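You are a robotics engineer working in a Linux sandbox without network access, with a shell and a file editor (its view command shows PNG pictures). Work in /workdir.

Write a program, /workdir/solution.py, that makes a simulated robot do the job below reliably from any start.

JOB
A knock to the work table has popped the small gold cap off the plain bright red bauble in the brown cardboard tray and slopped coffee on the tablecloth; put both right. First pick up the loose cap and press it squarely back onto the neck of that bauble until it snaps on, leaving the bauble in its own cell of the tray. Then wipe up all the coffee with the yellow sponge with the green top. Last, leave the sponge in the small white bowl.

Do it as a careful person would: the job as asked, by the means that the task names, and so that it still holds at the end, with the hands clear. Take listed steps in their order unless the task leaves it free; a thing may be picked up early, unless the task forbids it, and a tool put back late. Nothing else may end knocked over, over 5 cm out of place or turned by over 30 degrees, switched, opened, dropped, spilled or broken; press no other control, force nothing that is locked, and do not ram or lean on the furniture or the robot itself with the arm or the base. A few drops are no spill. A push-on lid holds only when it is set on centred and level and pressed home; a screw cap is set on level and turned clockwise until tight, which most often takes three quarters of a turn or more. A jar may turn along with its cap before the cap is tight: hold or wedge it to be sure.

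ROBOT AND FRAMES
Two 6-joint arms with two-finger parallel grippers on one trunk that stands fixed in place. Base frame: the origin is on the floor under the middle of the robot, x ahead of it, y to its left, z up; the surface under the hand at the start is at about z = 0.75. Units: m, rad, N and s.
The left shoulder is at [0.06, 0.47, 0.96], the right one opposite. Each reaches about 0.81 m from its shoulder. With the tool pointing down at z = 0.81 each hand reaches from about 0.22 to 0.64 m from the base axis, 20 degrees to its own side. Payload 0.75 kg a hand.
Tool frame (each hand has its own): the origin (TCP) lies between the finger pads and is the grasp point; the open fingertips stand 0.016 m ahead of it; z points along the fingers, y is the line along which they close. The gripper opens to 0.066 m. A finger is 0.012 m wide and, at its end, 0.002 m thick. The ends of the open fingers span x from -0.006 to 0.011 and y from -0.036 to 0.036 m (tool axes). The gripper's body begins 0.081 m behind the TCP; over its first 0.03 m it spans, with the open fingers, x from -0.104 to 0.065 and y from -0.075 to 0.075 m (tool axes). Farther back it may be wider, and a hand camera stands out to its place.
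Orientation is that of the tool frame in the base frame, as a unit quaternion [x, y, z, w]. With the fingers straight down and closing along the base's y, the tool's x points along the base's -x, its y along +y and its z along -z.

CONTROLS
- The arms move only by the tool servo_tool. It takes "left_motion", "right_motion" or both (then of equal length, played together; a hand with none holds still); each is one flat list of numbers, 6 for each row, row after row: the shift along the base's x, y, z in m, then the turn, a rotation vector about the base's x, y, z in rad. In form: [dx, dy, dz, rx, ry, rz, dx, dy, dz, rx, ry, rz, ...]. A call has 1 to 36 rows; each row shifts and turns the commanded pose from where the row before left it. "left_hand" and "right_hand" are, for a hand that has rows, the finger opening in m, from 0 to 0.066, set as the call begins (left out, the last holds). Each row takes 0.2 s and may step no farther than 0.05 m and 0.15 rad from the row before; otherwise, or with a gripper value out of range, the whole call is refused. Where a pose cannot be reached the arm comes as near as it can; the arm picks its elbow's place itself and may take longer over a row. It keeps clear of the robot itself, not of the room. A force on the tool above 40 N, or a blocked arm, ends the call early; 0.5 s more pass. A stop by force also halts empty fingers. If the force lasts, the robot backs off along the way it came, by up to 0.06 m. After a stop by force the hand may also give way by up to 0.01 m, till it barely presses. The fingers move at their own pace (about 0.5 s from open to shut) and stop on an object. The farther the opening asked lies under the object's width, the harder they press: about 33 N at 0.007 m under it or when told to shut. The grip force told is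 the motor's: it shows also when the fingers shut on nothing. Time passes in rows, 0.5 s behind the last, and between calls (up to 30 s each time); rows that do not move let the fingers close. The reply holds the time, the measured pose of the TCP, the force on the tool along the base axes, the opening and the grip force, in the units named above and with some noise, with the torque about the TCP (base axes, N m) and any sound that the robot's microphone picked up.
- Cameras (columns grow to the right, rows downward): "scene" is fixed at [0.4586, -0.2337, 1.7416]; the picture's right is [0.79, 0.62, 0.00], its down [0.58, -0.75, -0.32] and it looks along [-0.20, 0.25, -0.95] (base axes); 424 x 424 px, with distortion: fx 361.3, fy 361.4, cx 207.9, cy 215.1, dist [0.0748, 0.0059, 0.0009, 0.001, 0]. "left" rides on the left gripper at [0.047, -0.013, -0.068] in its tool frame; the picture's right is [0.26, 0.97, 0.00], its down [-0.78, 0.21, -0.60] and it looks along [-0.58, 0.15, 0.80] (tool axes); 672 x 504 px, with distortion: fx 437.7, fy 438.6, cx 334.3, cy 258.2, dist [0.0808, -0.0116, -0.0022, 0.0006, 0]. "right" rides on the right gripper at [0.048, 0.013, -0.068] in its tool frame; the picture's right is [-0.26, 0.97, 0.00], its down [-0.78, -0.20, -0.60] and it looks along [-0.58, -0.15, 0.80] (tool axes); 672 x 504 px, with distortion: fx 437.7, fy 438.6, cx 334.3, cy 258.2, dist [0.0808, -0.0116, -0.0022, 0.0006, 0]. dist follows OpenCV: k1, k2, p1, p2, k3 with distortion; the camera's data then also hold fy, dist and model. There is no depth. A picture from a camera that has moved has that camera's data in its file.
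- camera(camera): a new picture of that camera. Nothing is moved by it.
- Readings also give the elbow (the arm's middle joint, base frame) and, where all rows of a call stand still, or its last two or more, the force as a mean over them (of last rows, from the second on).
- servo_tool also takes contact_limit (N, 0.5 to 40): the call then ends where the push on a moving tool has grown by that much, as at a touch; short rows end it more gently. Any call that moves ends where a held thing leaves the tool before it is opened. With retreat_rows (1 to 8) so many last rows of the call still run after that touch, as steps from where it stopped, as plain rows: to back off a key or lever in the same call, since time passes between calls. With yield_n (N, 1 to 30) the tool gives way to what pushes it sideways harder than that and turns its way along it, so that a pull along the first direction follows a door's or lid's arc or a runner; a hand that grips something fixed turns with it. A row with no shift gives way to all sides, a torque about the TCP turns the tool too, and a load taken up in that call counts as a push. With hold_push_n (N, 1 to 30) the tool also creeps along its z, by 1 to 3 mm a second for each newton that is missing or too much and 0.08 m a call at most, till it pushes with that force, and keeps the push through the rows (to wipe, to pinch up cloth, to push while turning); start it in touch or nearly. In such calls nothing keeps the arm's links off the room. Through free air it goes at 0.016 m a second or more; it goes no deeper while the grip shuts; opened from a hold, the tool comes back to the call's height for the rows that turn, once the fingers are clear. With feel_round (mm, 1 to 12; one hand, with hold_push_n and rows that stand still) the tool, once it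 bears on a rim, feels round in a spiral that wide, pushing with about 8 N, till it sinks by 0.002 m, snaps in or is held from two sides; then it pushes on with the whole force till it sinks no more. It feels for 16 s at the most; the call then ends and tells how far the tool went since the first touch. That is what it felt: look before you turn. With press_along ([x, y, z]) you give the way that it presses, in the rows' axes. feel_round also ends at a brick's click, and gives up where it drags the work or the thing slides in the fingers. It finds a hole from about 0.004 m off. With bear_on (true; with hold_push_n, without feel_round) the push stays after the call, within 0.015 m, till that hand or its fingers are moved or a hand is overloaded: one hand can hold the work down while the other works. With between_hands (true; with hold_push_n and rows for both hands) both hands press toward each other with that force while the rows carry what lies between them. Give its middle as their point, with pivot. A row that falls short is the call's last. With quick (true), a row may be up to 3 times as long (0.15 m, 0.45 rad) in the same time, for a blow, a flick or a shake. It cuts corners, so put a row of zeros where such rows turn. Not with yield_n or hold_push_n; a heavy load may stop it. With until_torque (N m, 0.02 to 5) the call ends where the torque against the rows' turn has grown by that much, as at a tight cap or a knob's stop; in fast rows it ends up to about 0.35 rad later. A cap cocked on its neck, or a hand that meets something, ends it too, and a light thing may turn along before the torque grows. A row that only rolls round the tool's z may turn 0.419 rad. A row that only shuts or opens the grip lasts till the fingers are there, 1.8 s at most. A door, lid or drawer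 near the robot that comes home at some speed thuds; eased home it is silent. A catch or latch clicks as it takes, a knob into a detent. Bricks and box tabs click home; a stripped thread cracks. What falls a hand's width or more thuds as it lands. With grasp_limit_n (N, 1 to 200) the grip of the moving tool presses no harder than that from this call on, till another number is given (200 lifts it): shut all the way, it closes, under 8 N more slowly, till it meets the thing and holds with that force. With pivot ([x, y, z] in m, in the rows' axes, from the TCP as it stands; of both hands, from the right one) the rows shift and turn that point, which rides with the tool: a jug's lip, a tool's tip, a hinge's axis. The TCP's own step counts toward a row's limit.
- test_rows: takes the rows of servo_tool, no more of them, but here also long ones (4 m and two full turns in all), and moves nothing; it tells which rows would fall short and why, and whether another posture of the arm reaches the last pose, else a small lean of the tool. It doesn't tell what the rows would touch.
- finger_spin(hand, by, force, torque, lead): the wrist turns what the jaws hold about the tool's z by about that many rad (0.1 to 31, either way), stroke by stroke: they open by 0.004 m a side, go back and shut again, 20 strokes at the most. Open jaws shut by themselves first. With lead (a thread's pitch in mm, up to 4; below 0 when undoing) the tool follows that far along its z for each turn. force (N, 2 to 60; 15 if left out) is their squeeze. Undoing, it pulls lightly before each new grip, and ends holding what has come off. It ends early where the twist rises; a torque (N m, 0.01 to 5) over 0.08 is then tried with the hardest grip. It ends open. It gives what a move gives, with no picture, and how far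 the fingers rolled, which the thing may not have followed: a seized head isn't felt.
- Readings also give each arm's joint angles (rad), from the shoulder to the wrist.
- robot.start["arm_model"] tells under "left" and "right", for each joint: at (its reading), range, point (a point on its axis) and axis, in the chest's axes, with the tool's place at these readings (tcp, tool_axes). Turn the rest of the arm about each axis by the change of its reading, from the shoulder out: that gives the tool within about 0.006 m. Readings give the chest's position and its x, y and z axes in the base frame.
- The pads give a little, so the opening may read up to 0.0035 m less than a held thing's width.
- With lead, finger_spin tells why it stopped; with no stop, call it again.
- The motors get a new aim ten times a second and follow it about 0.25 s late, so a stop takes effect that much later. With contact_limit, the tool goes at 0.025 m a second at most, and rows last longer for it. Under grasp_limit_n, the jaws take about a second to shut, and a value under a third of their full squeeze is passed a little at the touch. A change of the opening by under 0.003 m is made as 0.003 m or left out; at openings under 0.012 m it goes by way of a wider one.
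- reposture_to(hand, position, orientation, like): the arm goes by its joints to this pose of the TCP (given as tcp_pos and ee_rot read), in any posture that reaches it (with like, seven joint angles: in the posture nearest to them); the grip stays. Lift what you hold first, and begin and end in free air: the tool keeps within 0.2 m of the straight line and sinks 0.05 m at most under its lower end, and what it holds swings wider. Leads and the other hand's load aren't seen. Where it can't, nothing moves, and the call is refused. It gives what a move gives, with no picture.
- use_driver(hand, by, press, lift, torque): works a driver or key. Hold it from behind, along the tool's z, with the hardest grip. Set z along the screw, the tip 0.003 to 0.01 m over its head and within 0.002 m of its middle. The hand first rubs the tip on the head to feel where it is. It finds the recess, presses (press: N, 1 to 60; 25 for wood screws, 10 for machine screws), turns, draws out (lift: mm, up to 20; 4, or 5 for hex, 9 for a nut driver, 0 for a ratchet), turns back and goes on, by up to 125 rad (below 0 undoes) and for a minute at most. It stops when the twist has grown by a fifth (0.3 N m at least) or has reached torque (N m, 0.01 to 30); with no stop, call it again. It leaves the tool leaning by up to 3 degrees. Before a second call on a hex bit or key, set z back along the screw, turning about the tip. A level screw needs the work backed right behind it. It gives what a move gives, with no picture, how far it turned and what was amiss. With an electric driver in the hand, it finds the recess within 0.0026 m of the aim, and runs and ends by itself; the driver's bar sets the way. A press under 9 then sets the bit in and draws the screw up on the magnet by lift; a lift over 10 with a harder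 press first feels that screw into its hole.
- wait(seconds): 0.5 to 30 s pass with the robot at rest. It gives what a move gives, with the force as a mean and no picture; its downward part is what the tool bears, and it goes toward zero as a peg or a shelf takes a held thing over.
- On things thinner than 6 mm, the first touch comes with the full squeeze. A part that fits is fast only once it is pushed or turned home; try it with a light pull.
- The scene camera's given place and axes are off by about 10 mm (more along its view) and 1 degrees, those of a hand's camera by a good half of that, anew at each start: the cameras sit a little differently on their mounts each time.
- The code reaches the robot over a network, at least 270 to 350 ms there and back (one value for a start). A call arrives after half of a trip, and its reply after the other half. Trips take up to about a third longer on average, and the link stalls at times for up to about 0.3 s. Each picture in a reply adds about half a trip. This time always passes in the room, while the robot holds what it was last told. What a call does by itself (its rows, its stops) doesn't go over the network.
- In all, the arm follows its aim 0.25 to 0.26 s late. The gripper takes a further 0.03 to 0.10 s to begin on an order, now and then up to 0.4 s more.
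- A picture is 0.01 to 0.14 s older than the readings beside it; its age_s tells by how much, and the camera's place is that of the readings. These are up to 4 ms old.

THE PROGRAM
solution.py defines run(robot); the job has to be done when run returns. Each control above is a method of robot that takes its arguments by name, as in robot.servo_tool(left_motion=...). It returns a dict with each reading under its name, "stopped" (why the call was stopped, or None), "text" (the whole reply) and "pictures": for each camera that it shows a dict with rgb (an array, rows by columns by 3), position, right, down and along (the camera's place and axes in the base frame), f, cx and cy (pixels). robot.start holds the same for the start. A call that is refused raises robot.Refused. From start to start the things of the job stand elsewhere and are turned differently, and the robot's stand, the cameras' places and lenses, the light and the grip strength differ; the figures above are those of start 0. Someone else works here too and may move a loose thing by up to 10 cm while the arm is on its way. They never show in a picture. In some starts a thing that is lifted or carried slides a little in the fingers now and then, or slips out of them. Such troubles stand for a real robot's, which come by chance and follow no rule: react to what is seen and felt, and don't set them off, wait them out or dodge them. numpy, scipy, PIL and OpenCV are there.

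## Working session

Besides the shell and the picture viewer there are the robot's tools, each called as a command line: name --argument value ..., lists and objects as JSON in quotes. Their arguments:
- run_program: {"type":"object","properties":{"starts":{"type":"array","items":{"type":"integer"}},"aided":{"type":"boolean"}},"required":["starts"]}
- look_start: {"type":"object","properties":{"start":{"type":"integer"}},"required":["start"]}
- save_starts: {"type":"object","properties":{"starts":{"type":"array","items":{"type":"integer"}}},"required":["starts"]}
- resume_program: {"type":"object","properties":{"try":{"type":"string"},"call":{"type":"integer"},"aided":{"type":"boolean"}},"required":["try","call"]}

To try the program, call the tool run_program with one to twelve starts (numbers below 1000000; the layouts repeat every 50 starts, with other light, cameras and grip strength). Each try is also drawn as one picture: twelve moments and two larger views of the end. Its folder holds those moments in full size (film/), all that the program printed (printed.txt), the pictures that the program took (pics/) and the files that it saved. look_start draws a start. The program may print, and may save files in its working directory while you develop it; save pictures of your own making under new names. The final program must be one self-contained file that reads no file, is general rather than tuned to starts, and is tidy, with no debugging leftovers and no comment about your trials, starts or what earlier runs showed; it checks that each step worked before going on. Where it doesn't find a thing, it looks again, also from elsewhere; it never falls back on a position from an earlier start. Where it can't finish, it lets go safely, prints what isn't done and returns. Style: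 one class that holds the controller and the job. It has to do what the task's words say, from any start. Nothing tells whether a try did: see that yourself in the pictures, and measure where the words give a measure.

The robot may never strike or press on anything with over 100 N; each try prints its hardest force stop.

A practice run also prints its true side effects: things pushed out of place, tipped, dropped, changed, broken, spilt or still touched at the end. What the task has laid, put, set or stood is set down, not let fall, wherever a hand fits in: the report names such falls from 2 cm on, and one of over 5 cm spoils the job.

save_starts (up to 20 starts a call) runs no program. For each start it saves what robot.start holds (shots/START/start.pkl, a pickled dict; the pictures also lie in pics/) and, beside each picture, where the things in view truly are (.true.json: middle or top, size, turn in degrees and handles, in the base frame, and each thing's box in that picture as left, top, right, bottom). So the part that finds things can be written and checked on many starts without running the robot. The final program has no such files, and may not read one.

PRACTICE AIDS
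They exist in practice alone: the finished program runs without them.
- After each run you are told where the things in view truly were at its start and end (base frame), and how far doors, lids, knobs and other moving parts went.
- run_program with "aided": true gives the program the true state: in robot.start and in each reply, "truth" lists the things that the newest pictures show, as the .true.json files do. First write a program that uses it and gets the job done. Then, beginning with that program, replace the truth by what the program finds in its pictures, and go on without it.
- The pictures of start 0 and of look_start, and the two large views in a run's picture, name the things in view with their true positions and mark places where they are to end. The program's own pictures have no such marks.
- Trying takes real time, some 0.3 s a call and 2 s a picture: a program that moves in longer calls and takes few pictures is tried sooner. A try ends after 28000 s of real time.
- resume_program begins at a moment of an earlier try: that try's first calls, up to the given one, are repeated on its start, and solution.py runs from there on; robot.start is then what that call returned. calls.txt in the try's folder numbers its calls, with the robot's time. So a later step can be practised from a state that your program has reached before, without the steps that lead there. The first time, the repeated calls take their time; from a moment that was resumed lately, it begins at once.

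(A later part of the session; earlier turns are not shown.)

```bash
cd /workdir && cat src/20_calib.py src/25_plan.py
```

```text
    # --------------------------------------------------------- calibration

    def finger_edges(self, opening, count=16):
        """Points on the fingers' outlines in the tool frame, and the way that each edge runs."""
        points, ways = [], []
        for side in (-1, 1):
            for (start, end), sense in zip(FINGER_EDGES, (-1, 1, 1)):
                edge = (np.linspace(start, end, count) + [0, opening / 2, 0]) * [1, side, 1]
                points.append(edge)
                ways.append(np.tile(self.unit(edge[-1] - edge[0]) * sense * side, (count, 1)))
        return np.vstack(points), np.vstack(ways)

    def fit_mount(self, views, axes, eye):
        """The place of a hand camera in its tool frame, from the dark fingers in its pictures."""
        greys = [gaussian_filter(view.rgb.mean(2), 0.7) for view in views]
        edges = [self.finger_edges(view.opening) for view in views]

        def camera(error):
            return SimpleNamespace(lens=views[0].lens, dist=views[0].dist,
                                   axes=self.turn(error[:3]) @ axes, eye=eye + error[3:])

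        def outline(error, points, ways):
            spots = self.pixels(camera(error), points)
            along = self.unit(self.pixels(camera(error), points + 1e-4 * ways) - spots)
            return spots, along[:, ::-1] * [-1, 1]

        error = np.zeros(6)
        for step, span, gap in ((0.0015, 13, 5.0), (0.0005, 4, 2.5)):
            shifts = error[3:] + step * (np.indices((2 * span + 1,) * 3).reshape(3, -1).T - span)
            score = -np.sum((shifts / 0.006) ** 2, axis=1) * 0.002
            for grey, (points, ways) in zip(greys, edges):
                shade = gaussian_filter(np.log(np.clip(grey, 45, 110)), gap / 2)
                normals = outline(error, points[::3], ways[::3])[1]
                spots = self.pixels(camera(np.zeros(6)), points[::3] - shifts[:, None])
                rise = self.sample(shade, spots + gap * normals) - self.sample(shade, spots - gap * normals)
                score += rise.mean(1) / len(views)
            error[3:] = shifts[score.argmax()]
        for reach in (5, 3, 2):
            found = []
            for grey, (points, ways) in zip(greys, edges):
                spots, normals = outline(error, points, ways)
                spots, steep = self.seek_edges(grey, spots, normals, reach)
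                keep = steep > 8
                found.append((points[keep], spots[keep], normals[keep]))
            points, spots, normals = (np.vstack(part) for part in zip(*found))

            def misfit(guess):
                off = np.sum((self.pixels(camera(guess), points) - spots) * normals, axis=1)
                return np.r_[off, guess[:3] * 40, guess[3:] * 20]

            error = least_squares(misfit, error, loss="soft_l1", f_scale=0.3, x_scale=0.005).x
        share = np.sum(np.abs(misfit(error)[:-6]) < 0.7) / sum(len(edge[0]) for edge in edges)
        return camera(error).axes, camera(error).eye, share

    def learn_mount(self, hand, view):
        """Refine the camera's place on its hand with one more picture of the empty fingers."""
        arm = self.arms[hand]
        if len(arm.mount_views) < 3 and not arm.laden:
            arm.mount_views.append(view)
            axes, eye, share = self.fit_mount(arm.mount_views, *arm.given_mount)
            if share > 0.3:
                arm.mount = (axes, eye)
            else:
                arm.mount_views.pop()
            self.relocate(view, hand)

    def learn_lean(self, hand, view):
        """Correct the tool's read orientation by the upright and level edges in a picture."""
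        vertical = self.find_vertical(view)
        if vertical and vertical.doubt < 0.015:
            self.arms[hand].fix = self.swing(vertical.up, UP) @ self.arms[hand].fix
            self.relocate(view, hand)

    def finger_mask(self, view, margin=4):
        """The pixels that the hand's own fingers may hide."""
        mask = np.zeros(view.rgb.shape[:2], np.uint8)
        corners = []
        for (start, end) in (FINGER_EDGES[0], FINGER_EDGES[2]):
            start, end = np.array(start), np.array(end)
            corners += [start + (end - start) * (z - start[2]) / (end[2] - start[2]) for z in (TIP[2], -0.045)]
        corners += [corners[0] * [1, 0, 1], corners[1] * [1, 0.2, 1], corners[3] + [0, 0.03, 0]]
        corners = np.array(corners)
        corners = np.linspace(corners[:, None], corners[None], 12).reshape(-1, 3)
        for side in (-1, 1):
            points = (corners + [0, view.opening / 2, 0]) * [1, side, 1]
            spots = self.pixels(view, view.tcp + points @ view.tool.T)
            cv2.fillConvexPoly(mask, cv2.convexHull(np.round(spots).astype(np.int32)), 1)
        return cv2.dilate(mask, np.ones((2 * margin + 1,) * 2, np.uint8)) > 0

    def find_vertical(self, view):
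        """The true upward direction in the view's frame, from the edges of box-shaped things."""
        grey = cv2.undistort(cv2.cvtColor(view.rgb, cv2.COLOR_RGB2GRAY), view.lens, view.dist)
        clear = cv2.undistort(np.uint8(~self.finger_mask(view)), view.lens, view.dist)
        clear = cv2.erode(clear, np.ones((9, 9), np.uint8), borderValue=0) * 1.0
        grey = (255 * np.sqrt(cv2.GaussianBlur(grey, (0, 0), 0.6) / 255.0)).astype(np.uint8)
        lines = cv2.createLineSegmentDetector().detect(grey)[0]
        if lines is None:
            return None
        ends = lines.reshape(-1, 2, 2).astype(float)
        length = np.linalg.norm(ends[:, 1] - ends[:, 0], axis=1)
        keep = (length > 22) & (self.sample(clear, ends.mean(1)) == 1)
        ends, length = ends[keep], length[keep]
        if len(ends) < 8:
            return None
        rays = np.concatenate([(ends - view.lens[:2, 2]) / np.diag(view.lens)[:2], np.ones((len(ends), 2, 1))], 2)
        normals = self.unit(np.cross(rays[:, 0], rays[:, 1])) @ view.axes.T
        middles = self.unit(rays.mean(1)) @ view.axes.T
        noise = np.hypot(0.003, 0.3 / length)

        def misfits(frames):
            lever = np.sqrt(np.maximum(1 - (middles @ frames) ** 2, 0.02))
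            return np.min(np.abs(normals @ frames) / lever, axis=-1)

        tilts = np.radians(np.indices((17, 17)).reshape(2, -1).T - 8.0)
        tilts = self.turn(np.c_[tilts, np.zeros(len(tilts))])
        best = []
        for yaw in np.radians(np.arange(90.0)):
            frames = tilts @ self.turn(UP * yaw)
            score = np.exp(-0.5 * (misfits(frames) / np.hypot(noise, 0.008)) ** 2) @ length
            best.append((score.max(), frames[score.argmax()]))
        frame = max(best, key=lambda item: item[0])[1]
        fit = least_squares(lambda turn: misfits(self.turn(turn) @ frame) / noise, np.zeros(3),
                            loss="arctan", f_scale=1.5, x_scale=0.01)
        frame = self.turn(fit.x) @ frame
        agree = misfits(frame) < 2 * noise
        family = np.argmin(np.abs(normals @ frame), axis=1)
        slopes = (np.cross(frame.T[family], normals) / noise[:, None])[agree]
        doubt = np.sqrt(np.trace(np.linalg.inv(slopes.T @ slopes + np.eye(3))[:2, :2]))
        return SimpleNamespace(up=frame[:, 2], doubt=doubt)

    # -------------------------------------------------- finders, from above

    def plan(self, view, height, step=0.002, middle=(0.42, 0.0), reach=(0.30, 0.62)):
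        """A picture redrawn on a level plane, in the base's x and y."""
        xs, ys = (np.arange(centre - half, centre + half, step) for centre, half in zip(middle, reach))
        points = np.stack(np.broadcast_arrays(xs[:, None], ys[None], height), -1)
        spots = self.pixels(view, points)
        seen = self.in_picture(view, spots, 2) & ((points - view.eye) @ view.axes[:, 2] > 0.02)
        if hasattr(view, "tcp"):
            seen &= self.sample(self.finger_mask(view) * 1.0, spots) == 0
        blur = max(0.3, 0.4 * step * view.lens[0, 0] / abs(view.eye[2] - height))
        red, green, blue = (self.sample(channel, spots) for channel in self.colours(view, blur))
        high, low = np.max([red, green, blue], 0), np.min([red, green, blue], 0)
        pale = seen & (high > 0.4) & (low > 0.8 * high)
        _, labels, stats, _ = cv2.connectedComponentsWithStats(np.uint8(pale), connectivity=4)
        cloth = pale & (stats[labels, 4] * step ** 2 > 0.004)
        return SimpleNamespace(points=points, step=step, seen=seen, red=red, green=green, blue=blue, high=high,
                               cloth=cloth)

    @staticmethod
    def widened(plan, mask, margin):
        return cv2.distanceTransform(np.uint8(~mask), cv2.DIST_L2, 5) * plan.step <= margin

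    def patches(self, plan, mask, least, gap=0.0):
        """The connected parts of a mask with their holes filled, measured in metres."""
        kernel = cv2.getStructuringElement(cv2.MORPH_ELLIPSE, (1 + 2 * round(gap / plan.step / 2),) * 2)
        joined = cv2.morphologyEx(np.uint8(mask & plan.seen), cv2.MORPH_CLOSE, kernel)
        count, labels, stats, _ = cv2.connectedComponentsWithStats(np.uint8(binary_fill_holes(joined)))
        found = []
        for label in np.flatnonzero(stats[1:, 4] * plan.step ** 2 >= least) + 1:
            inside = labels == label
            points = plan.points[inside]
            corners = cv2.boxPoints(cv2.minAreaRect(np.float32(points[:, :2]))).astype(float)
            short, long = sorted(np.diff(corners[:3], axis=0), key=np.linalg.norm)
            found.append(SimpleNamespace(
                inside=inside, points=points, area=len(points) * plan.step ** 2,
                centre=np.r_[corners.mean(0), points[0, 2]], way=self.unit(np.r_[long, 0]),
                length=np.linalg.norm(long) + plan.step, width=np.linalg.norm(short) + plan.step))
        return found

    def around(self, plan, patch, near, far):
        return self.widened(plan, patch.inside, far) & ~self.widened(plan, patch.inside, near) & plan.seen

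    @staticmethod
    def share(mask, region):
        return np.sum(mask & region) / max(region.sum(), 1)

    def spot_bauble(self, view):
        """Crimson patches of a bauble's size that lie in brown cardboard, the best first."""
        plan = self.plan(view, BALL_Z)
        red, green, blue = plan.red, plan.green, plan.blue
        crimson = (red > 0.12) & (green < 0.5 * red) & (green - blue < 0.1 * red)
        brown = (red < 0.75) & (green > 0.55 * red) & (blue < 0.85 * red)
        found = []
        for patch in self.patches(plan, crimson, 0.0009, 0.008):
            if 0.04 < patch.length < 0.072 and patch.width > 0.6 * patch.length:
                patch.score = self.share(brown, self.around(plan, patch, 0.004, 0.012))
                found.append(patch)
        return sorted((patch for patch in found if patch.score > 0.3), key=lambda patch: -patch.score * patch.area)

    def spot_cap(self, view):
        """Small gold patches that lie on the bare cloth, the nearest to the bauble first."""
        plan = self.plan(view, TABLE_Z + 0.005, 0.0015)
        yellow = (plan.red + plan.green) / 2 - plan.blue
        gold = (yellow > 0.2 * plan.red + 0.03) & (plan.green > 0.62 * plan.red)
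        found = []
        for patch in self.patches(plan, gold, 0.00007, 0.003):
            if 0.010 < patch.length < 0.029 and all(self.share(plan.cloth, self.around(plan, patch, *band)) > 0.5
                                                    for band in ((0.005, 0.012), (0.022, 0.034))):
                patch.score = np.percentile((yellow - (plan.red - plan.green))[patch.inside], 75)
                found.append(patch)
        return sorted((patch for patch in found if patch.score > 0.1),
                      key=lambda patch: np.linalg.norm(patch.centre - self.ball))

    def spot_sponge(self, view, height=TABLE_Z + SPONGE[2]):
        """Green patches of the size of the sponge's top, the best first."""
        plan = self.plan(view, height)
        green = (plan.green > 0.08) & (plan.green > 1.35 * plan.red) & (plan.green > 1.15 * plan.blue)
        found = self.patches(plan, green, 0.003, 0.004)
        for patch in found:
            patch.score = -np.hypot(patch.length - SPONGE[0], patch.width - SPONGE[1])
        return sorted((patch for patch in found if patch.score > -0.02), key=lambda patch: -patch.score)

    def spot_coffee(self, view):
        """Brown patches that lie on the bare cloth, the most coffee-like first."""
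        plan = self.plan(view, TABLE_Z)
        red, green, blue = plan.red, plan.green, plan.blue
        brown = (red > 0.2) & (blue < 0.72 * red) & (green > 0.5 * red) & (green < 0.88 * red)
        found = []
        for patch in self.patches(plan, brown, 0.0008, 0.004):
            if patch.length < 0.16 and self.share(plan.cloth, self.around(plan, patch, 0.005, 0.015)) > 0.6:
                patch.score = np.percentile((1 - blue / np.maximum(red, 0.01))[patch.inside], 75)
                found.append(patch)
        return sorted((patch for patch in found if patch.score > 0.45), key=lambda patch: -patch.score)

    def spot_bowl(self, view):
        """White discs of the bowl's size that brighten toward their rim all the way round, the best first."""
        plan = self.plan(view, TABLE_Z + BOWL_HEIGHT, 0.0015)
        white = plan.seen & (plan.high > 0.3) & (np.minimum(plan.green, plan.blue) > 0.8 * plan.high)
        shade = np.float32(np.where(white, plan.green, np.nan))

        def shifted(spoke):
            return cv2.warpAffine(shade, np.c_[np.eye(2), -spoke[1::-1] / plan.step], shade.shape[::-1],
                                  borderValue=np.nan)

        spokes = self.ring(np.zeros(3), UP, 1.0, 40)
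        score = np.zeros(shade.shape)
        for spoke in spokes:
            rise = shifted((BOWL_RADIUS - 0.0012) * spoke) - shifted((BOWL_RADIUS - 0.006) * spoke)
            score += np.nan_to_num(np.clip(rise / 0.05, -1, 1) + 0 * shifted(0.6 * BOWL_RADIUS * spoke)) / len(spokes)
        found = self.patches(plan, score > 0.45, 0.0)
        for patch in found:
            weight = (score[patch.inside] - 0.45) ** 2
            patch.centre, patch.score = weight @ patch.points / weight.sum(), score[patch.inside].max()
        return sorted((patch for patch in found if patch.score > 0.6), key=lambda patch: -patch.score)
```

```bash
cd /workdir && cat src/30_close.py src/32_held.py src/38_seek.py
```

```text
    # ------------------------------------------------------ close-up finders

    @staticmethod
    def colours(view, blur=0.7):
        """Red, green and blue with the white cloth as 1, 1, 1."""
        rgb = gaussian_filter(view.rgb.astype(np.float32), (blur, blur, 0))
        pale = rgb[::4, ::4].reshape(-1, 3)
        pale = pale[pale.min(1) > 0.7 * pale.max(1)]
        grey = pale.mean(1)
        pale = pale[grey >= np.percentile(grey, 70)]
        return np.moveaxis(rgb / np.maximum(np.median(pale, axis=0), 1), 2, 0)

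    def ball_outline(self, view, centre, count=96):
        way = centre - view.eye
        sine = BALL_RADIUS / np.linalg.norm(way)
        return self.pixels(view, self.ring(centre - way * sine ** 2, way, BALL_RADIUS * np.sqrt(1 - sine ** 2), count))

    def find_ball(self, view, guess, leeway, hidden):
        """The middle of the red bauble: roughly from its red, then from its pale outline."""
        red, green, blue = self.colours(view, 0.8)
        redness = (red - green) / (red + green + 0.06)
        centre = guess
        if leeway:
            blobs = self.blobs((redness > 0.25) & (blue > 0.6 * green) & ~hidden, 400, 7)
            ways = [self.unit(self.rays(view, blob[::7]).mean(0)) for blob in blobs]
            centres = [view.eye + np.linalg.norm(guess - view.eye) * way for way in ways]
            centre = next((place for place in centres if np.linalg.norm(place - guess) < leeway + 0.02), None)
            if centre is None:
                return None
        free = 1.0 - cv2.dilate(hidden.astype(np.uint8), np.ones((7, 7), np.uint8))

        def visible(spots):
            return (self.sample(free, spots) == 1) & self.in_picture(view, spots, 4)

        def fit(spots, start):
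            rays = self.rays(view, spots)
            return least_squares(
                lambda point: (np.linalg.norm(np.cross(rays, point - view.eye), axis=1) - BALL_RADIUS) / 0.00015,
                start, loss="cauchy", x_scale=0.001)

        shade = -np.log((red + green) / 2 + 0.08)
        tint = gaussian_filter(np.clip(redness, 0.1, 0.35), 1.5)
        for step, count, gap in ((3.0, 60, 3.5), (1.0, 120, 1.5))[0 if leeway else 1:]:
            outline = self.ball_outline(view, centre, count)
            normals = self.outward(outline)
            shifts = step * (np.indices((19, 19, 11)).reshape(3, -1).T - [9, 9, 5])
            spots = outline + normals * (shifts[:, :2] @ normals.T + shifts[:, 2:])[..., None]
            rise = self.sample(shade, spots + gap * normals) - self.sample(shade, spots - gap * normals)
            inner = spots - 0.12 * (outline - outline.mean(0))
            fading = self.sample(tint, inner) - self.sample(tint, spots + gap * normals)
            spots = spots[((np.clip(rise, -0.1, 0.25) + 0.6 * fading) * visible(spots)).sum(1).argmax()]
            centre = fit(spots, centre).x
        for reach in (2.0, 1.5):
            outline = self.ball_outline(view, centre, 180)
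            spots, steep = self.seek_edges(shade, outline, self.outward(outline), reach)
            keep = visible(spots) & (steep > 0.025)
            if keep.sum() < 40:
                return None
            result = fit(spots[keep], centre)
            centre = result.x
        share = np.sum(np.abs(result.fun) < 2) / len(outline)
        return SimpleNamespace(centre=centre, share=share) if share > 0.25 else None

    def find_neck(self, view, ball, hidden):
        """The way that the open neck points from the bauble's middle.

        Its far rim shows dark against the bauble's pale sheen, its near rim red against the black bore.
        """
        red, green, blue = self.colours(view, 0.7)
        free = 1.0 - cv2.dilate(hidden.astype(np.uint8), np.ones((5, 5), np.uint8))
        toward = np.arctan2(*(view.eye - ball)[1::-1])
        arcs = []
        for image, radius, middle, span, floor in (((green + blue) / 2, NECK_RADIUS, toward + np.pi, 1.65, 0.05),
                                                   (red, BORE_RADIUS, toward, 1.2, 0.15)):
            angle = middle + np.linspace(-span, span, 36)
            arcs.append((image, radius * np.c_[np.cos(angle), np.sin(angle), 0 * angle], floor))

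        def rim(leans, spokes):
            turns = self.turn(np.cross(UP, np.c_[leans, np.zeros(len(leans))]))
            return self.pixels(view, ball + (spokes + NECK_RISE * UP) @ turns.transpose(0, 2, 1))

        leans = (np.indices((51, 51)).reshape(2, -1).T - 25) * 0.015
        score = np.zeros(len(leans))
        for image, spokes, floor in arcs:
            inner, outer = rim(leans, 0.88 * spokes), rim(leans, 1.12 * spokes)
            rise = np.log((self.sample(image, outer) + floor) / (self.sample(image, inner) + floor))
            score += np.sum(np.clip(rise, -0.3, 0.6) * self.sample(free, outer), axis=1)
        lean = leans[score.argmax()]
        for reach in (2.0, 1.5):
            found = []
            for image, spokes, floor in arcs:
                outline = rim([lean], spokes)[0]
                normals = self.unit(rim([lean], 1.1 * spokes)[0] - outline)
                spots, steep = self.seek_edges(image, outline, normals, reach)
                keep = (steep > 0.15 * floor) & (self.sample(free, spots) == 1) & self.in_picture(view, spots, 2)
                found.append((spokes[keep], spots[keep], normals[keep]))
            if min(len(part[0]) for part in found) < 10:
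                return None
            spokes, spots, normals = (np.vstack(part) for part in zip(*found))
            fit = least_squares(lambda x: np.sum((rim([x], spokes)[0] - spots) * normals, axis=1), lean,
                                loss="soft_l1", f_scale=0.3, x_scale=0.02)
            lean = fit.x
        share = np.sum(np.abs(fit.fun) < 0.7) / 72
        return SimpleNamespace(axis=self.turn(np.cross(UP, [*lean, 0])) @ UP, share=share) if share > 0.4 else None

    def gold_blobs(self, view, least):
        red, green, blue = self.colours(view)
        gold = ((red + green) / 2 - blue > 0.27 * red + 0.03) & (green > 0.62 * red) & (green < 1.08 * red)
        return self.blobs(gold, least, 5)

    def blob_as_ball(self, view, blob, radius):
        """The middle of a roundish thing of a known radius, and how round it looks."""
        hull = cv2.convexHull(blob.astype(np.float32))[:, 0]
        rays = self.rays(view, hull)
        facing = self.swing(UP, rays.mean(0))
        flat = rays @ facing
        flat = (flat[:, :2] / flat[:, 2:] * 1000).astype(np.float32)
        moments = cv2.moments(flat)
        area = max(moments["m00"], 1e-6)
        ray = self.unit(facing @ [moments["m10"] / area, moments["m01"] / area, 1000])
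        sides = cv2.minAreaRect(flat)[1]
        return view.eye + ray * radius * 1000 / np.sqrt(area / np.pi), min(sides) / max(max(sides), 1e-6)

    def find_cap(self, view, guess, leeway):
        """The line of sight to the middle of the cap that is nearest to a guess, if one is near enough."""
        sights = []
        for blob in self.gold_blobs(view, 120):
            centre, roundness = self.blob_as_ball(view, blob, CAP_RADIUS)
            sight, distance = self.unit(centre - view.eye), np.linalg.norm(guess - view.eye)
            if roundness > 0.55 and 0.6 < np.linalg.norm(centre - view.eye) / distance < 1.3:
                sights.append((np.linalg.norm(np.cross(sight, guess - view.eye)), sight))
        miss, sight = min(sights, key=lambda item: item[0], default=(np.inf, None))
        return sight if miss < leeway else None

    def cap_mask(self, view, held):
        """The pixels that the cap in the fingers may hide."""
        foot = view.tcp + view.tool @ (TIP + held)
        points = np.vstack([self.ring(foot + rise * UP, UP, PETAL_RADIUS + 0.001) for rise in (-PETAL_DROP, 0.012)])
        mask = np.zeros(view.rgb.shape[:2], np.uint8)
        cv2.fillConvexPoly(mask, cv2.convexHull(np.round(self.pixels(view, points)).astype(np.int32)), 1)
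        return mask > 0

    def find_held(self, view, held, way):
        """The middle of the cap's foot in the tool frame, from its near edge against the red bauble.

        One picture can't tell a shift along the line of sight, so the cap is sought along one way.
        """
        red, green, _ = self.colours(view, 0.6)
        redness = np.clip((red - green) / (red + green + 0.04), 0.15, 0.5)
        free = 1.0 - self.finger_mask(view, 2)
        angle = np.linspace(-1.0, 1.0, 60)
        spokes = np.c_[np.cos(angle), np.sin(angle), np.zeros(len(angle))]

        def arc(shift, radius=PETAL_RADIUS):
            points = TIP + held + PETAL_DROP * UP + np.multiply.outer(shift, way)[..., None, :] + radius * spokes
            return self.pixels(view, view.tcp + points @ view.tool.T)

        shifts = np.arange(-0.008, 0.008, 0.0002)
        inner, outer = arc(shifts, PETAL_RADIUS - 0.0008), arc(shifts, PETAL_RADIUS + 0.0008)
        rise = (self.sample(redness, outer) - self.sample(redness, inner)) * self.sample(free, outer)
        shift = shifts[rise.sum(1).argmax()]
        for _ in range(2):
            normals = self.unit(arc(shift, PETAL_RADIUS + 0.0005) - arc(shift))
            spots, steep = self.seek_edges(redness, arc(shift), normals, 4.5)
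            keep = (steep > 0.05) & (self.sample(free, spots + 3 * normals) == 1)
            if keep.sum() < 20:
                return None
            shift = least_squares(lambda x: np.sum((arc(x[0]) - spots) * normals, axis=1)[keep], [shift],
                                  loss="soft_l1", f_scale=2.0, x_scale=0.001).x[0]
        return held + shift * np.asarray(way)


    # ------------------------------------------------------------ searching

    def clearance(self, plan, free):
        """How far each place on a plan is from all that is not free."""
        return cv2.distanceTransform(np.uint8(np.pad(free, 1)), cv2.DIST_L2, 5)[1:-1, 1:-1] * plan.step

    def survey(self):
        """A picture from the scene camera with both arms out of its way; it also renews the map of the table."""
        for hand in self.arms:
            self.stand_aside(hand)
        view = self.look("scene")
        self.table = self.plan(view, TABLE_Z)
        for bowl in self.spot_bowl(view)[:1]:
            self.table.cloth &= np.linalg.norm((self.table.points - bowl.centre)[..., :2], axis=-1) > BOWL_RADIUS
        return view

    def bare_spot(self, near, room):
        """The nearest place on the cloth with that much room around it."""
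        clear = self.clearance(self.table, self.table.cloth)
        places = self.table.points[clear >= min(room, clear.max())]
        return places[np.linalg.norm(places - near, axis=1).argmin()]

    def stand_aside(self, hand):
        """Take a hand to its own side; a laden one stays low above bare cloth."""
        side = np.sign(self.arms[hand].points[1, 1])
        place, axes = np.array([0.25, 0.5 * side, 1.03]), DOWNWARD
        if self.arms[hand].laden:
            place = np.r_[self.bare_spot([0.25, 0.5 * side, TABLE_Z], 0.08)[:2], TRAVEL_Z]
        if np.linalg.norm(self.pose(hand)[0] - place) > 0.03:
            self.travel(hand, place, axes)

    def look_down_at(self, hand, place, height=0.15):
        """A picture from above, with the place in the gap between the fingers."""
        self.travel(hand, self.within(hand, np.r_[place[:2], TABLE_Z + height] - 0.15 * height * AHEAD, 0.56))
        view = self.look(hand)
        self.learn_mount(hand, view)
        return view

    def guesses(self, hand, spot):
        """Where a thing seems to be: by the scene camera, twice, and then by the hand's own from several places."""
        for _ in range(2):
            yield from spot(self.survey())[:2]
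        for y in np.sign(self.arms[hand].points[1, 1]) * np.array([0.0, 0.15, 0.3, 0.45]):
            for x in (0.28, 0.42):
                yield from spot(self.look_down_at(hand, np.array([x, y]), 0.22))[:1]

    def locate(self, hand, spot, name, guess=None):
        """Bring a hand above a thing; gives the picture from there and the thing's patch in it."""
        known = [] if guess is None else [guess]
        for place in chain(known, (patch.centre for patch in self.guesses(hand, spot))):
            for _ in range(3):
                view = self.look_down_at(hand, place)
                near = [patch for patch in spot(view) if np.linalg.norm((patch.centre - place)[:2]) < 0.15]
                if not near:
                    break
                if np.linalg.norm((near[0].centre - place)[:2]) < 0.03:
                    return view, near[0]
                place = near[0].centre
        raise RuntimeError(f"the {name} was not found")
```

```bash
cd /workdir && cat src/40_cap.py devbase.py devrun.py build.sh vw.py mont.py
```

```text
    # -------------------------------------------------------------- the cap

    def cap_bauble(self):
        baubles = self.spot_bauble(self.survey())
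        self.ball = baubles[0].centre if baubles else self.locate("left", self.spot_bauble, "red bauble")[1].centre
        axis = None
        for _ in range(8):
            if axis is not None:
                self.press_from_above(axis)
            else:
                self.snapped = False
                held = self.take_cap("left")
                if held is None:
                    continue
                self.set_cap_on(held)
            axis = self.cap_on_neck()
            if axis is not None and self.snapped:
                return
        raise RuntimeError("the cap did not snap on")

    def take_cap(self, hand):
        """Pick the cap off the cloth; gives the middle of its foot in the tool frame, from the fingertips."""
        self.grip(hand, OPEN)
        view, patch = self.locate(hand, self.spot_cap, "cap")
        self.learn_lean(hand, view)
        foot = self.cap_on_cloth(view, patch.centre * [1, 1, 0] + TABLE_Z * UP, 0.03)
        if foot is None:
            return None
        self.move(hand, foot + 0.04 * UP, DOWNWARD, **{hand + "_hand": 0.04})
        view = self.look(hand)
        self.learn_mount(hand, view)
        foot = self.cap_on_cloth(view, foot, 0.015)
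        if foot is None:
            return None
        self.move(hand, foot + 0.025 * UP, DOWNWARD)
        self.move(hand, foot + 0.008 * UP, DOWNWARD)
        self.dip(hand, NOWHERE, foot[2] - 0.006, rest=False)
        foot[2] = self.pose(hand)[0][2]
        self.dip(hand, NOWHERE, foot[2] + 0.006)
        self.move(hand, foot + 0.010 * UP, DOWNWARD)
        foot = self.cap_on_cloth(self.look(hand), foot, 0.008)
        if foot is None:
            return None
        self.settle(hand, foot + 0.003 * UP, DOWNWARD, 0.0012, 6)
        self.grip(hand, 0, 200)
        if not self.has_cap(hand):
            self.grip(hand, 0.04)
            return None
        self.arms[hand].laden = True
        tip, axes = self.pose(hand)
        return axes.T @ (foot + 0.001 * UP - tip) * [1, 0, 1]

    def cap_on_cloth(self, view, foot, leeway):
        sight = self.find_cap(view, foot + 0.004 * UP, leeway)
        return None if sight is None else view.eye + sight * (foot[2] + 0.004 - view.eye[2]) / sight[2] - 0.004 * UP

    def has_cap(self, hand):
        return 0.012 < self.opening(hand) < 0.0175

    def see_ball(self, held=None):
        """Look at the bauble from where the hand is and note its middle; None if it doesn't show."""
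        view = self.look("left")
        view.hidden = self.finger_mask(view) | (held is not None and self.cap_mask(view, held))
        ball = self.find_ball(view, self.ball, 0, view.hidden) or self.find_ball(view, self.ball, 0.015, view.hidden)
        if ball is None:
            return None
        self.ball = ball.centre
        return view

    def come_over_ball(self, held):
        view, patch = self.locate("left", self.spot_bauble, "red bauble", self.ball)
        self.ball = patch.centre
        self.move("left", self.ball + 0.09 * UP, DOWNWARD)
        view = self.look("left")
        hidden = self.finger_mask(view) | (held is not None and self.cap_mask(view, held))
        self.learn_lean("left", view)
        ball = self.find_ball(view, self.ball, 0.02, hidden)
        if ball:
            self.ball = ball.centre

    def set_cap_on(self, held):
        """Try the cap on the neck with light touches till it sinks, press it, and let go."""
        hand, axis, lost = "left", UP, True
        for _ in range(30):
            if lost:
                self.come_over_ball(held)
            lost = True
            if not self.has_cap(hand):
                break
            self.move(hand, self.ball + NECK_RISE * axis + [0.006, 0, 0.040] - DOWNWARD @ held, DOWNWARD)
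            view = self.see_ball(held)
            neck = view and self.find_neck(view, self.ball, view.hidden)
            if not neck:
                continue
            axis = neck.axis
            self.move(hand, self.ball + NECK_RISE * axis + [0.001, -0.0007, 0.005] - DOWNWARD @ held, DOWNWARD)
            view = self.see_ball(held)
            seen = view and self.find_held(view, held, AHEAD)
            if seen is None:
                continue
            held, mouth, lost = seen, self.ball + NECK_RISE * axis, False
            self.line_up(held, mouth)
            self.dip(hand, held, mouth[2] - 0.006, rest=False)
            if self.sunk(held, mouth) > 0.0025:
                for force in (6, 10, 13):
                    if self.snapped or self.sunk(held, mouth) > 0.0065 or not self.press(hand, force):
                        break
                self.press(hand, 0)
                break
            self.dip(hand, held, mouth[2] + 0.005)
        else:
            raise RuntimeError("the cap did not go onto the neck")
        self.grip(hand, 0.03)
        self.arms[hand].laden = False

    def sunk(self, held, mouth):
        return mouth[2] - self.point("left", held)[0][2]

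    def line_up(self, held, mouth):
        """Nudge the base joint and the wrist till a dip of the shoulder would land the cap on the mouth."""
        for _ in range(8):
            angles = self.joints("left")
            foot, jacobian = self.point("left", held)
            slant = jacobian[:, 1] / jacobian[2, 1]
            landing = (jacobian - np.outer(slant, jacobian[2]))[:2, [0, 4]]
            change = np.zeros(6)
            change[[0, 4]] = np.linalg.solve(landing, (mouth - foot + slant * (foot - mouth)[2])[:2])
            size = np.abs(change) * np.linalg.norm(jacobian, axis=0)
            if size.max() > 0.003 or not 0.0015 < (foot - mouth)[2] < 0.008:
                self.move("left", mouth + 0.004 * slant - DOWNWARD @ held, DOWNWARD)
            elif size.max() > 0.0003:
                change[size <= 0.0003] = 0
                self.steer("left", [angles + change / 2, angles + change])
            else:
                break

    def cap_on_neck(self):
        """The way from the bauble's middle to the cap on it; None if the neck is bare."""
        for height in (0.07, 0.085, 0.1):
            self.travel("left", self.ball + height * UP)
            view = self.see_ball()
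            sight = view and self.find_cap(view, self.ball + (NECK_RISE + 0.001) * UP, 0.016)
            if sight is not None:
                foot_of_ball = view.eye + sight * (sight @ (self.ball - view.eye))
                depth = np.sqrt(max((NECK_RISE + 0.001) ** 2 - np.sum((foot_of_ball - self.ball) ** 2), 0))
                return self.unit(foot_of_ball - depth * sight - self.ball)
        return None

    def press_from_above(self, axis):
        """Pinch the cap's loop, so that the fingertips bear on its shoulders, and push it home."""
        hand = "left"
        top = self.ball + (NECK_RISE - 0.0035 + CAP_HEIGHT) * axis
        lean = np.linalg.norm(axis[:2])
        self.move(hand, top + 0.015 * UP, DOWNWARD, left_hand=0.03)
        for rise in (0.002, 0.004):
            self.settle(hand, top + (rise + CAP_RADIUS * lean) * UP, DOWNWARD, 0.0012)
            if self.grip(hand, 0, 10) < 0.012:
                for force in (6, 11, 16, 21, 26):
                    strayed = np.linalg.norm((self.pose(hand)[0] - top)[:2]) > 0.006
                    if self.snapped or strayed or not self.press(hand, force):
                        break
                self.press(hand, 0)
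                self.grip(hand, 0.03)
                return
            self.grip(hand, 0.03)


import pickle
np.set_printoptions(linewidth=200,suppress=True,precision=1)
class Dev(Job):
    def __init__(s,robot):
        s.views=[]; s.file=open('log.txt','w'); super().__init__(robot)
    def say(s,*a): print('t%.0f'%s.now['time_s'],*a,file=s.file,flush=True)
    def sound(s):
        return ' '.join(l for l in s.now['text'].split('\n') if not l.startswith(('left','right','chest','time_s')))
    def send(s,hand,aims,**k):
        r=super().send(hand,aims,**k)
        s.say('   .',hand[0],s.pose(hand)[0]*1e3,'F',np.array(s.now[hand+'_force']),'w %.1f g %.0f'%(s.opening(hand)*1e3,s.now[hand+'_grip_force']),s.sound())
        if s.sound(): s.say('!!',s.sound()[:150])
        return r
    def look(s,c):
        r=s.robot.camera(camera=c); s.last_truth=r.get('truth'); v=s.placed(r['pictures'][c],c); v.truth=s.last_truth; s.views.append((c,s.now['time_s'],v))
        T=s.last_truth or []
        near=[(t['name'][:8],t['centre'],t.get('tilt')) for t in T if t['name']=='sponge' or 'baub' in t['name'] and np.linalg.norm(np.array(t['centre'])-s.ball)<.055]
        s.say('  look',len(s.views)-1,c,near[:3] if c!='scene' else ''); return v
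    def dump(s):
        for c,t,v in s.views: v.__dict__.pop('hidden',None)
        pickle.dump(s.views,open('views.pkl','wb'))
def brief(x):
    if isinstance(x,np.ndarray): return str(x*1e3) if x.size<4 else '.'
    if isinstance(x,(float,np.floating)): return '%.4g'%x
    if isinstance(x,(list,tuple)): return '('+' '.join(map(brief,x[:4]))+')'
    if isinstance(x,SimpleNamespace): return 'view' if hasattr(x,'rgb') else '{'+' '.join(k+'='+brief(v) for k,v in vars(x).items() if k in('centre','score','share','axis','way','doubt','length','width','up'))+'}'
    return getattr(x,'__name__',str(x))
def traced(name,before=False):
    f=getattr(Job,name)
    def g(s,*a,**k):
        if before: s.say('>',name,brief(a))
        r=f(s,*a,**k)
        if not before or r is not None: s.say(name,brief(r))
        return r
    g.__name__=name; setattr(Dev,name,g)
for n in 'spot_cap spot_bauble spot_sponge spot_coffee spot_bowl find_vertical find_neck find_held sunk cap_on_neck cap_on_cloth find_sponge'.split():
    if hasattr(Job,n): traced(n)
for n in 'take_cap set_cap_on press_from_above press locate take_sponge wipe put_sponge'.split():
    if hasattr(Job,n): traced(n,True)
def run(robot):
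    J=Dev(robot)
    try: J.cap_bauble(); print('done')
    finally: J.dump()
#!/bin/bash
cd /workdir; cat src/*.py > job.py; if [ -n "$1" ]; then cat job.py $1 > solution.py; fi
import sys,pickle,numpy as np,cv2
from mont import mont
# vw.py run cols WxH crop(x0,y0,x1,y1|-) idx...
V=pickle.load(open(sys.argv[1]+'/views.pkl','rb')); w,h=map(int,sys.argv[3].split('x'))
idx=[]
for a in sys.argv[5:]:
    if ':' in a: l,u=a.split(':'); idx+=list(range(int(l),min(int(u),len(V))))
    else: idx.append(int(a))
ims=[]
for i in idx or range(len(V)):
    c,t,v=V[i][:3]; im=v.rgb[...,::-1].copy()
    if sys.argv[4]!='-' and c!='scene': x0,y0,x1,y1=map(int,sys.argv[4].split(',')); im=im[y0:y1,x0:x1]
    k=min(w/im.shape[1],h/im.shape[0]); im=cv2.resize(im,None,fx=k,fy=k,interpolation=cv2.INTER_CUBIC if k>1 else cv2.INTER_AREA)
    cv2.putText(im,f'{i} t{t:.0f}',(4,16),0,.55,(0,255,255),2); ims.append(im)
mont(ims,'tmp/a.png',int(sys.argv[2]),(w,h)); print(len(V))
import sys,cv2,numpy as np,os
def mont(files,out,n=3,size=None):
    ims=[]
    for f in files:
        im=cv2.imread(f) if isinstance(f,str) else f
        if size is None: size=(im.shape[1],im.shape[0])
        k=min(size[0]/im.shape[1],size[1]/im.shape[0]); im=cv2.resize(im,None,fx=k,fy=k,interpolation=cv2.INTER_AREA if k<1 else cv2.INTER_CUBIC)
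        c=np.zeros((size[1],size[0],3),np.uint8); c[:im.shape[0],:im.shape[1]]=im[:size[1],:size[0]]
        if isinstance(f,str): cv2.putText(c,os.path.basename(f)[:-4],(5,18),0,0.6,(0,255,255),2)
        ims.append(c)
    while len(ims)%n: ims.append(np.zeros_like(ims[0]))
    cv2.imwrite(out,np.vstack([np.hstack(ims[i:i+n]) for i in range(0,len(ims),n)]))
if __name__=='__main__':
    w,h=map(int,sys.argv[3].split('x'))
    mont(sys.argv[4:],sys.argv[1],int(sys.argv[2]),(w,h))
```

```bash
cd /workdir && grep -v '   \.' runs/021_start1/log.txt | cut -c1-220; ls runs/021_start1 runs/021_start1/pics | head -80
```

```text
t10   look 0 scene 
t10 spot_bowl ({centre=[ 404.3 -260.4  799. ] way=[   0. 1000.    0.] length=0.0075 width=0.006 score=0.9873} {centre=[615.7 279.1 799. ] way=[1000.    0.    0.] length=0.0285 width=0.0135 score=0.6411})
t10 spot_bauble ({centre=[310.5 295.5 784. ] way=[ 707.1 -707.1    0. ] length=0.05433 width=0.05291 score=0.8519})
t10 > take_cap (left)
t12 > locate (left spot_cap cap)
t12   look 1 scene 
t12 spot_bowl ({centre=[ 404.4 -260.4  799. ] way=[   0. 1000.    0.] length=0.0075 width=0.006 score=0.9757} {centre=[615.  279.2 799. ] way=[1000.    0.    0.] length=0.0285 width=0.0135 score=0.6438})
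t12 spot_cap ({centre=[230.3  34.7 755. ] way=[1000.    0.    0.] length=0.015 width=0.015 score=0.2051})
t20   look 2 left [('plain ba', [0.324, 0.278, 0.786], 0), ('sponge', [0.263, -0.196, 0.766], None)]
t20 spot_cap ({centre=[237.7  11.5 755. ] way=[1000.   -0.    0.] length=0.018 width=0.0165 score=0.2392})
t20 locate (view {centre=[237.7  11.5 755. ] way=[1000.   -0.    0.] length=0.018 width=0.0165 score=0.2392})
t20 find_vertical {up=[ 13.5   6.  999.9] doubt=0.009754}
t20 cap_on_cloth [240.1  12.1 750. ]
t23   look 3 left [('plain ba', [0.324, 0.278, 0.786], 0), ('sponge', [0.263, -0.196, 0.766], None)]
t23 cap_on_cloth [237.1  13.6 750. ]
t35   look 4 left [('plain ba', [0.324, 0.278, 0.786], 0), ('sponge', [0.263, -0.196, 0.766], None)]
t35 cap_on_cloth [236.   14.  748.8]
t42 take_cap [-0.3 -0.   2.5]
t42 > set_cap_on ([-0.3 -0.   2.5])
t42 > locate (left spot_bauble red bauble [310.5 295.5 784. ])
t48   look 5 left [('plain ba', [0.324, 0.278, 0.786], 0), ('sponge', [0.263, -0.196, 0.766], None)]
t48 spot_bauble ({centre=[331. 274. 784.] way=[1000.    0.    0.] length=0.056 width=0.054 score=0.9787})
t48 locate (view {centre=[331. 274. 784.] way=[1000.    0.    0.] length=0.056 width=0.054 score=0.9787})
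t50   look 6 left [('plain ba', [0.324, 0.278, 0.786], 0), ('sponge', [0.263, -0.196, 0.766], None)]
t50 find_vertical {up=[-34.9  -0.8 999.4] doubt=0.006345}
t54   look 7 left [('plain ba', [0.324, 0.278, 0.786], 0), ('sponge', [0.263, -0.196, 0.766], None)]
t54 find_neck {axis=[  -6.6   -6.9 1000. ] share=0.6389}
t56   look 8 left [('plain ba', [0.324, 0.278, 0.786], 0), ('sponge', [0.263, -0.196, 0.766], None), ('bauble c', [0.322, 0.279, 0.831], 1)]
t56 find_held [-0.5 -0.   2.5]
t63 sunk 0.0005138
t68   look 9 left [('plain ba', [0.323, 0.278, 0.786], 0), ('sponge', [0.263, -0.196, 0.766], None)]
t68 find_neck {axis=[  -8.4    2.6 1000. ] share=0.7083}
t71   look 10 left [('plain ba', [0.323, 0.278, 0.786], 0), ('sponge', [0.263, -0.196, 0.766], None), ('bauble c', [0.326, 0.28, 0.833], 19)]
t71 find_held [-0.5 -0.   2.5]
t87 sunk 0.006664
t87 sunk 0.006664
t87 > press (left 0)
t89 press True
t92   look 11 left [('plain ba', [0.329, 0.282, 0.786], 17), ('sponge', [0.263, -0.196, 0.766], None), ('bauble c', [0.318, 0.28, 0.823], 17)]
t92 cap_on_neck [-321.6  -46.8  945.7]
t92 > press_from_above ([-321.6  -46.8  945.7])
t103 > press (left 6)
t105 press True
t105 > press (left 11)
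t106 press True
t106 > press (left 16)
t107 press True
t107 > press (left 0)
t108 press True
t112   look 12 left [('plain ba', [0.318, 0.273, 0.786], 42), ('sponge', [0.263, -0.196, 0.766], None), ('bauble c', [0.294, 0.262, 0.814], 42)]
t115   look 13 left [('plain ba', [0.318, 0.273, 0.786], 42), ('sponge', [0.263, -0.196, 0.766], None), ('bauble c', [0.294, 0.262, 0.814], 42)]
t118   look 14 left [('plain ba', [0.318, 0.273, 0.786], 42), ('sponge', [0.263, -0.196, 0.766], None), ('bauble c', [0.294, 0.262, 0.814], 42)]
t118 cap_on_neck None
t118 > take_cap (left)
t120 > locate (left spot_cap cap)
t125   look 15 scene 
t125 spot_bowl ({centre=[ 404.3 -260.4  799. ] way=[   0. 1000.    0.] length=0.0075 width=0.006 score=0.9887} {centre=[615.8 279.3 799. ] way=[1000.    0.    0.] length=0.0285 width=0.0135 score=0.6401})
t125 spot_cap ()
t125   look 16 scene 
t125 spot_bowl ({centre=[ 404.3 -260.4  799. ] way=[   0. 1000.    0.] length=0.0075 width=0.0075 score=0.9742} {centre=[616.6 279.1 799. ] way=[1000.    0.    0.] length=0.027 width=0.012 score=0.6475})
t125 spot_cap ()
t133   look 17 left [('plain ba', [0.318, 0.273, 0.786], 42), ('sponge', [0.263, -0.196, 0.766], None), ('bauble c', [0.294, 0.262, 0.814], 42)]
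t133 spot_cap ({centre=[ 282.6 -161.4  755. ] way=[ 447.2 -894.4    0. ] length=0.0176 width=0.008879 score=0.2524})
t137   look 18 left [('plain ba', [0.318, 0.273, 0.786], 42), ('sponge', [0.263, -0.196, 0.766], None)]
t137 spot_cap ()
t141   look 19 left [('plain ba', [0.318, 0.273, 0.786], 42), ('sponge', [0.263, -0.196, 0.766], None)]
t141 spot_cap ()
t145   look 20 left [('plain ba', [0.318, 0.273, 0.786], 42), ('sponge', [0.263, -0.196, 0.766], None), ('bauble c', [0.294, 0.262, 0.814], 42)]
t145 spot_cap ()
t149   look 21 left [('plain ba', [0.318, 0.273, 0.786], 42), ('sponge', [0.263, -0.196, 0.766], None), ('bauble c', [0.294, 0.262, 0.814], 42)]
t149 spot_cap ()
t153   look 22 left [('plain ba', [0.318, 0.273, 0.786], 42), ('sponge', [0.263, -0.196, 0.766], None), ('bauble c', [0.294, 0.262, 0.814], 42)]
t153 spot_cap ()
t157   look 23 left [('plain ba', [0.318, 0.273, 0.786], 42), ('sponge', [0.263, -0.196, 0.766], None), ('bauble c', [0.294, 0.262, 0.814], 42)]
t157 spot_cap ()
t161   look 24 left [('plain ba', [0.318, 0.273, 0.786], 42), ('sponge', [0.263, -0.196, 0.766], None), ('bauble c', [0.294, 0.262, 0.814], 42)]
t161 spot_cap ()
t165   look 25 left [('plain ba', [0.318, 0.273, 0.786], 42), ('sponge', [0.263, -0.196, 0.766], None), ('bauble c', [0.294, 0.262, 0.814], 42)]
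t165 spot_cap ()
runs/021_start1:
calls.txt
film
film.png
log.txt
pics
printed.txt
solution.py
views.pkl

runs/021_start1/pics:
000_left.json
000_left.png
000_right.json
000_right.png
000_scene.json
000_scene.png
004_scene.json
004_scene.png
006_scene.json
006_scene.png
009_left.json
009_left.png
011_left.json
011_left.png
019_left.json
019_left.png
026_left.json
026_left.png
028_left.json
028_left.png
031_left.json
031_left.png
033_left.json
033_left.png
041_left.json
041_left.png
044_left.json
044_left.png
059_left.json
059_left.png
073_left.json
073_left.png
075_left.json
075_left.png
078_left.json
078_left.png
082_scene.json
082_scene.png
083_scene.json
083_scene.png
086_left.json
086_left.png
088_left.json
088_left.png
091_left.json
091_left.png
093_left.json
093_left.png
096_left.json
096_left.png
098_left.json
098_left.png
101_left.json
101_left.png
103_left.json
103_left.png
105_left.json
105_left.png
```

```bash
cd /workdir && sed -n '1,140p' runs/021_start1/log.txt | awk '$1~/^t(4[0-9]|5[0-9]|6[0-9]|7[0-9]|8[0-9]|9[0-9]|10[0-9]|11[0-2])$/' | cut -c1-170 | grep -v "spot_\|locate"; python3 vw.py runs/021_start1 3 420x360 150,100,520,420 7 8 9 10 11 12
```

```text
t42    . l [235.7  14.2 752.3] F [-1.2  3.1 -0.6] w 14.7 g 27 
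t42 take_cap [-0.3 -0.   2.5]
t42 > set_cap_on ([-0.3 -0.   2.5])
t48    . l [292.5 292.  913. ] F [1.  0.9 1. ] w 14.7 g 27 
t48   look 5 left [('plain ba', [0.324, 0.278, 0.786], 0), ('sponge', [0.263, -0.196, 0.766], None)]
t50    . l [328.6 275.9 869.2] F [-2.3  1.8 -3.9] w 14.5 g 27 
t50   look 6 left [('plain ba', [0.324, 0.278, 0.786], 0), ('sponge', [0.263, -0.196, 0.766], None)]
t50 find_vertical {up=[-34.9  -0.8 999.4] doubt=0.006345}
t54    . l [331.6 272.8 864.4] F [ 8.7 -4.9  2.6] w 14.5 g 27 
t54   look 7 left [('plain ba', [0.324, 0.278, 0.786], 0), ('sponge', [0.263, -0.196, 0.766], None)]
t54 find_neck {axis=[  -6.6   -6.9 1000. ] share=0.6389}
t56    . l [320.8 275.3 824.8] F [-6.2  3.7 -4. ] w 14.5 g 27 
t56   look 8 left [('plain ba', [0.324, 0.278, 0.786], 0), ('sponge', [0.263, -0.196, 0.766], None), ('bauble c', [0.322, 0.279, 0.831], 1)]
t56 find_held [-0.5 -0.   2.5]
t59    . l [323.6 273.6 824.3] F [-2.7  2.7 -3.9] w 14.5 g 27 
t61    . l [324.1 273.3 824.7] F [-3.7  2.7 -2.5] w 14.5 g 27 
t63    . l [323.9 273.8 820.6] F [-3.9  2.9 14.1] w 14.5 g 27 
t63 sunk 0.0005138
t65    . l [326.  272.3 826.8] F [ 1.8 -2.6 -0.1] w 14.7 g 27 
t68    . l [330.9 272.9 863.4] F [ 2.5 -2.3  1. ] w 14.7 g 26 
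t68   look 9 left [('plain ba', [0.323, 0.278, 0.786], 0), ('sponge', [0.263, -0.196, 0.766], None)]
t68 find_neck {axis=[  -8.4    2.6 1000. ] share=0.7083}
t71    . l [322.7 276.1 826.1] F [ 2.3 -0.9 -0.4] w 14.7 g 27 
t71   look 10 left [('plain ba', [0.323, 0.278, 0.786], 0), ('sponge', [0.263, -0.196, 0.766], None), ('bauble c', [0.326, 0.28, 0.833], 19)]
t71 find_held [-0.5 -0.   2.5]
t73    . l [323.2 272.4 826.3] F [-1.9  0.8 -3.8] w 14.7 g 27 
t76    . l [323.9 273.4 826.5] F [-1.9  1.2 -0.8] w 14.7 g 27 
t78    . l [323.9 273.3 826.6] F [ 1.2  0.3 -2.3] w 14.7 g 27 
t80    . l [323.9 273.2 826.7] F [ 1.5 -0.5 -3.4] w 14.7 g 27 
t82    . l [323.8 273.2 826.8] F [ 0.7 -1.3 -2.6] w 14.7 g 27 
t84    . l [323.8 273.3 826.9] F [ 0.9 -1.4 -2.7] w 14.7 g 28 
t86    . l [323.7 273.3 827. ] F [ 1.7 -0.9 -3. ] w 14.7 g 27 
t87    . l [319.7 276.6 814.7] F [-4.2  4.7  3.6] w 14.7 g 27 
t87 sunk 0.006664
t87 sunk 0.006664
t87 > press (left 0)
t89    . l [319.  277.1 814.8] F [-2.5  2.2 -3.2] w 14.5 g 27 
t89 press True
t90    . l [319.4 276.8 814.9] F [ 1.3 -1.8 -1.3] w 29.7 g 0 
t92    . l [322.  273.9 854.7] F [-3.5  0.8 -1.6] w 29.7 g 0 
t92   look 11 left [('plain ba', [0.329, 0.282, 0.786], 17), ('sponge', [0.263, -0.196, 0.766], None), ('bauble c', [0.318, 0.28, 0.823], 17)]
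t92 cap_on_neck [-321.6  -46.8  945.7]
t92 > press_from_above ([-321.6  -46.8  945.7])
t96    . l [316.2 276.8 836.1] F [-2.   0.5 -3.7] w 29.7 g 0 
t98    . l [317.5 277.  825.2] F [ 6.4 -4.2 -2.2] w 29.7 g 0 
t100    . l [316.8 276.8 827.2] F [ 1.1 -1.3 -1.2] w 29.7 g 0 
t103    . l [317.8 275.3 827.6] F [-0.9  0.3 -0.9] w 0.0 g 0 
t103 > press (left 6)
t105    . l [316.9 276.2 824.4] F [ 0.2 -1.3  7. ] w 0.0 g 0 
t105 press True
t105 > press (left 11)
t106    . l [314.1 278.9 817.7] F [-2.5  1.4  2.8] w 0.0 g 0 
t106 press True
t106 > press (left 16)
t107    . l [312.3 280.1 813.1] F [ 2.1 -0.9 15.8] w 0.0 g 0 
t107 press True
t107 > press (left 0)
t108    . l [312.4 280.4 813.3] F [-2.2  1.6  0.4] w 0.0 g 0 
t108 press True
t110    . l [313.4 279.8 813.7] F [ 2.  -1.6  0.1] w 29.9 g 0 
t112    . l [331.5 278.1 854.2] F [ 4.5 -3.8 -0.1] w 29.9 g 0 
t112   look 12 left [('plain ba', [0.318, 0.273, 0.786], 42), ('sponge', [0.263, -0.196, 0.766], None), ('bauble c', [0.294, 0.262, 0.814], 42)]
26
```

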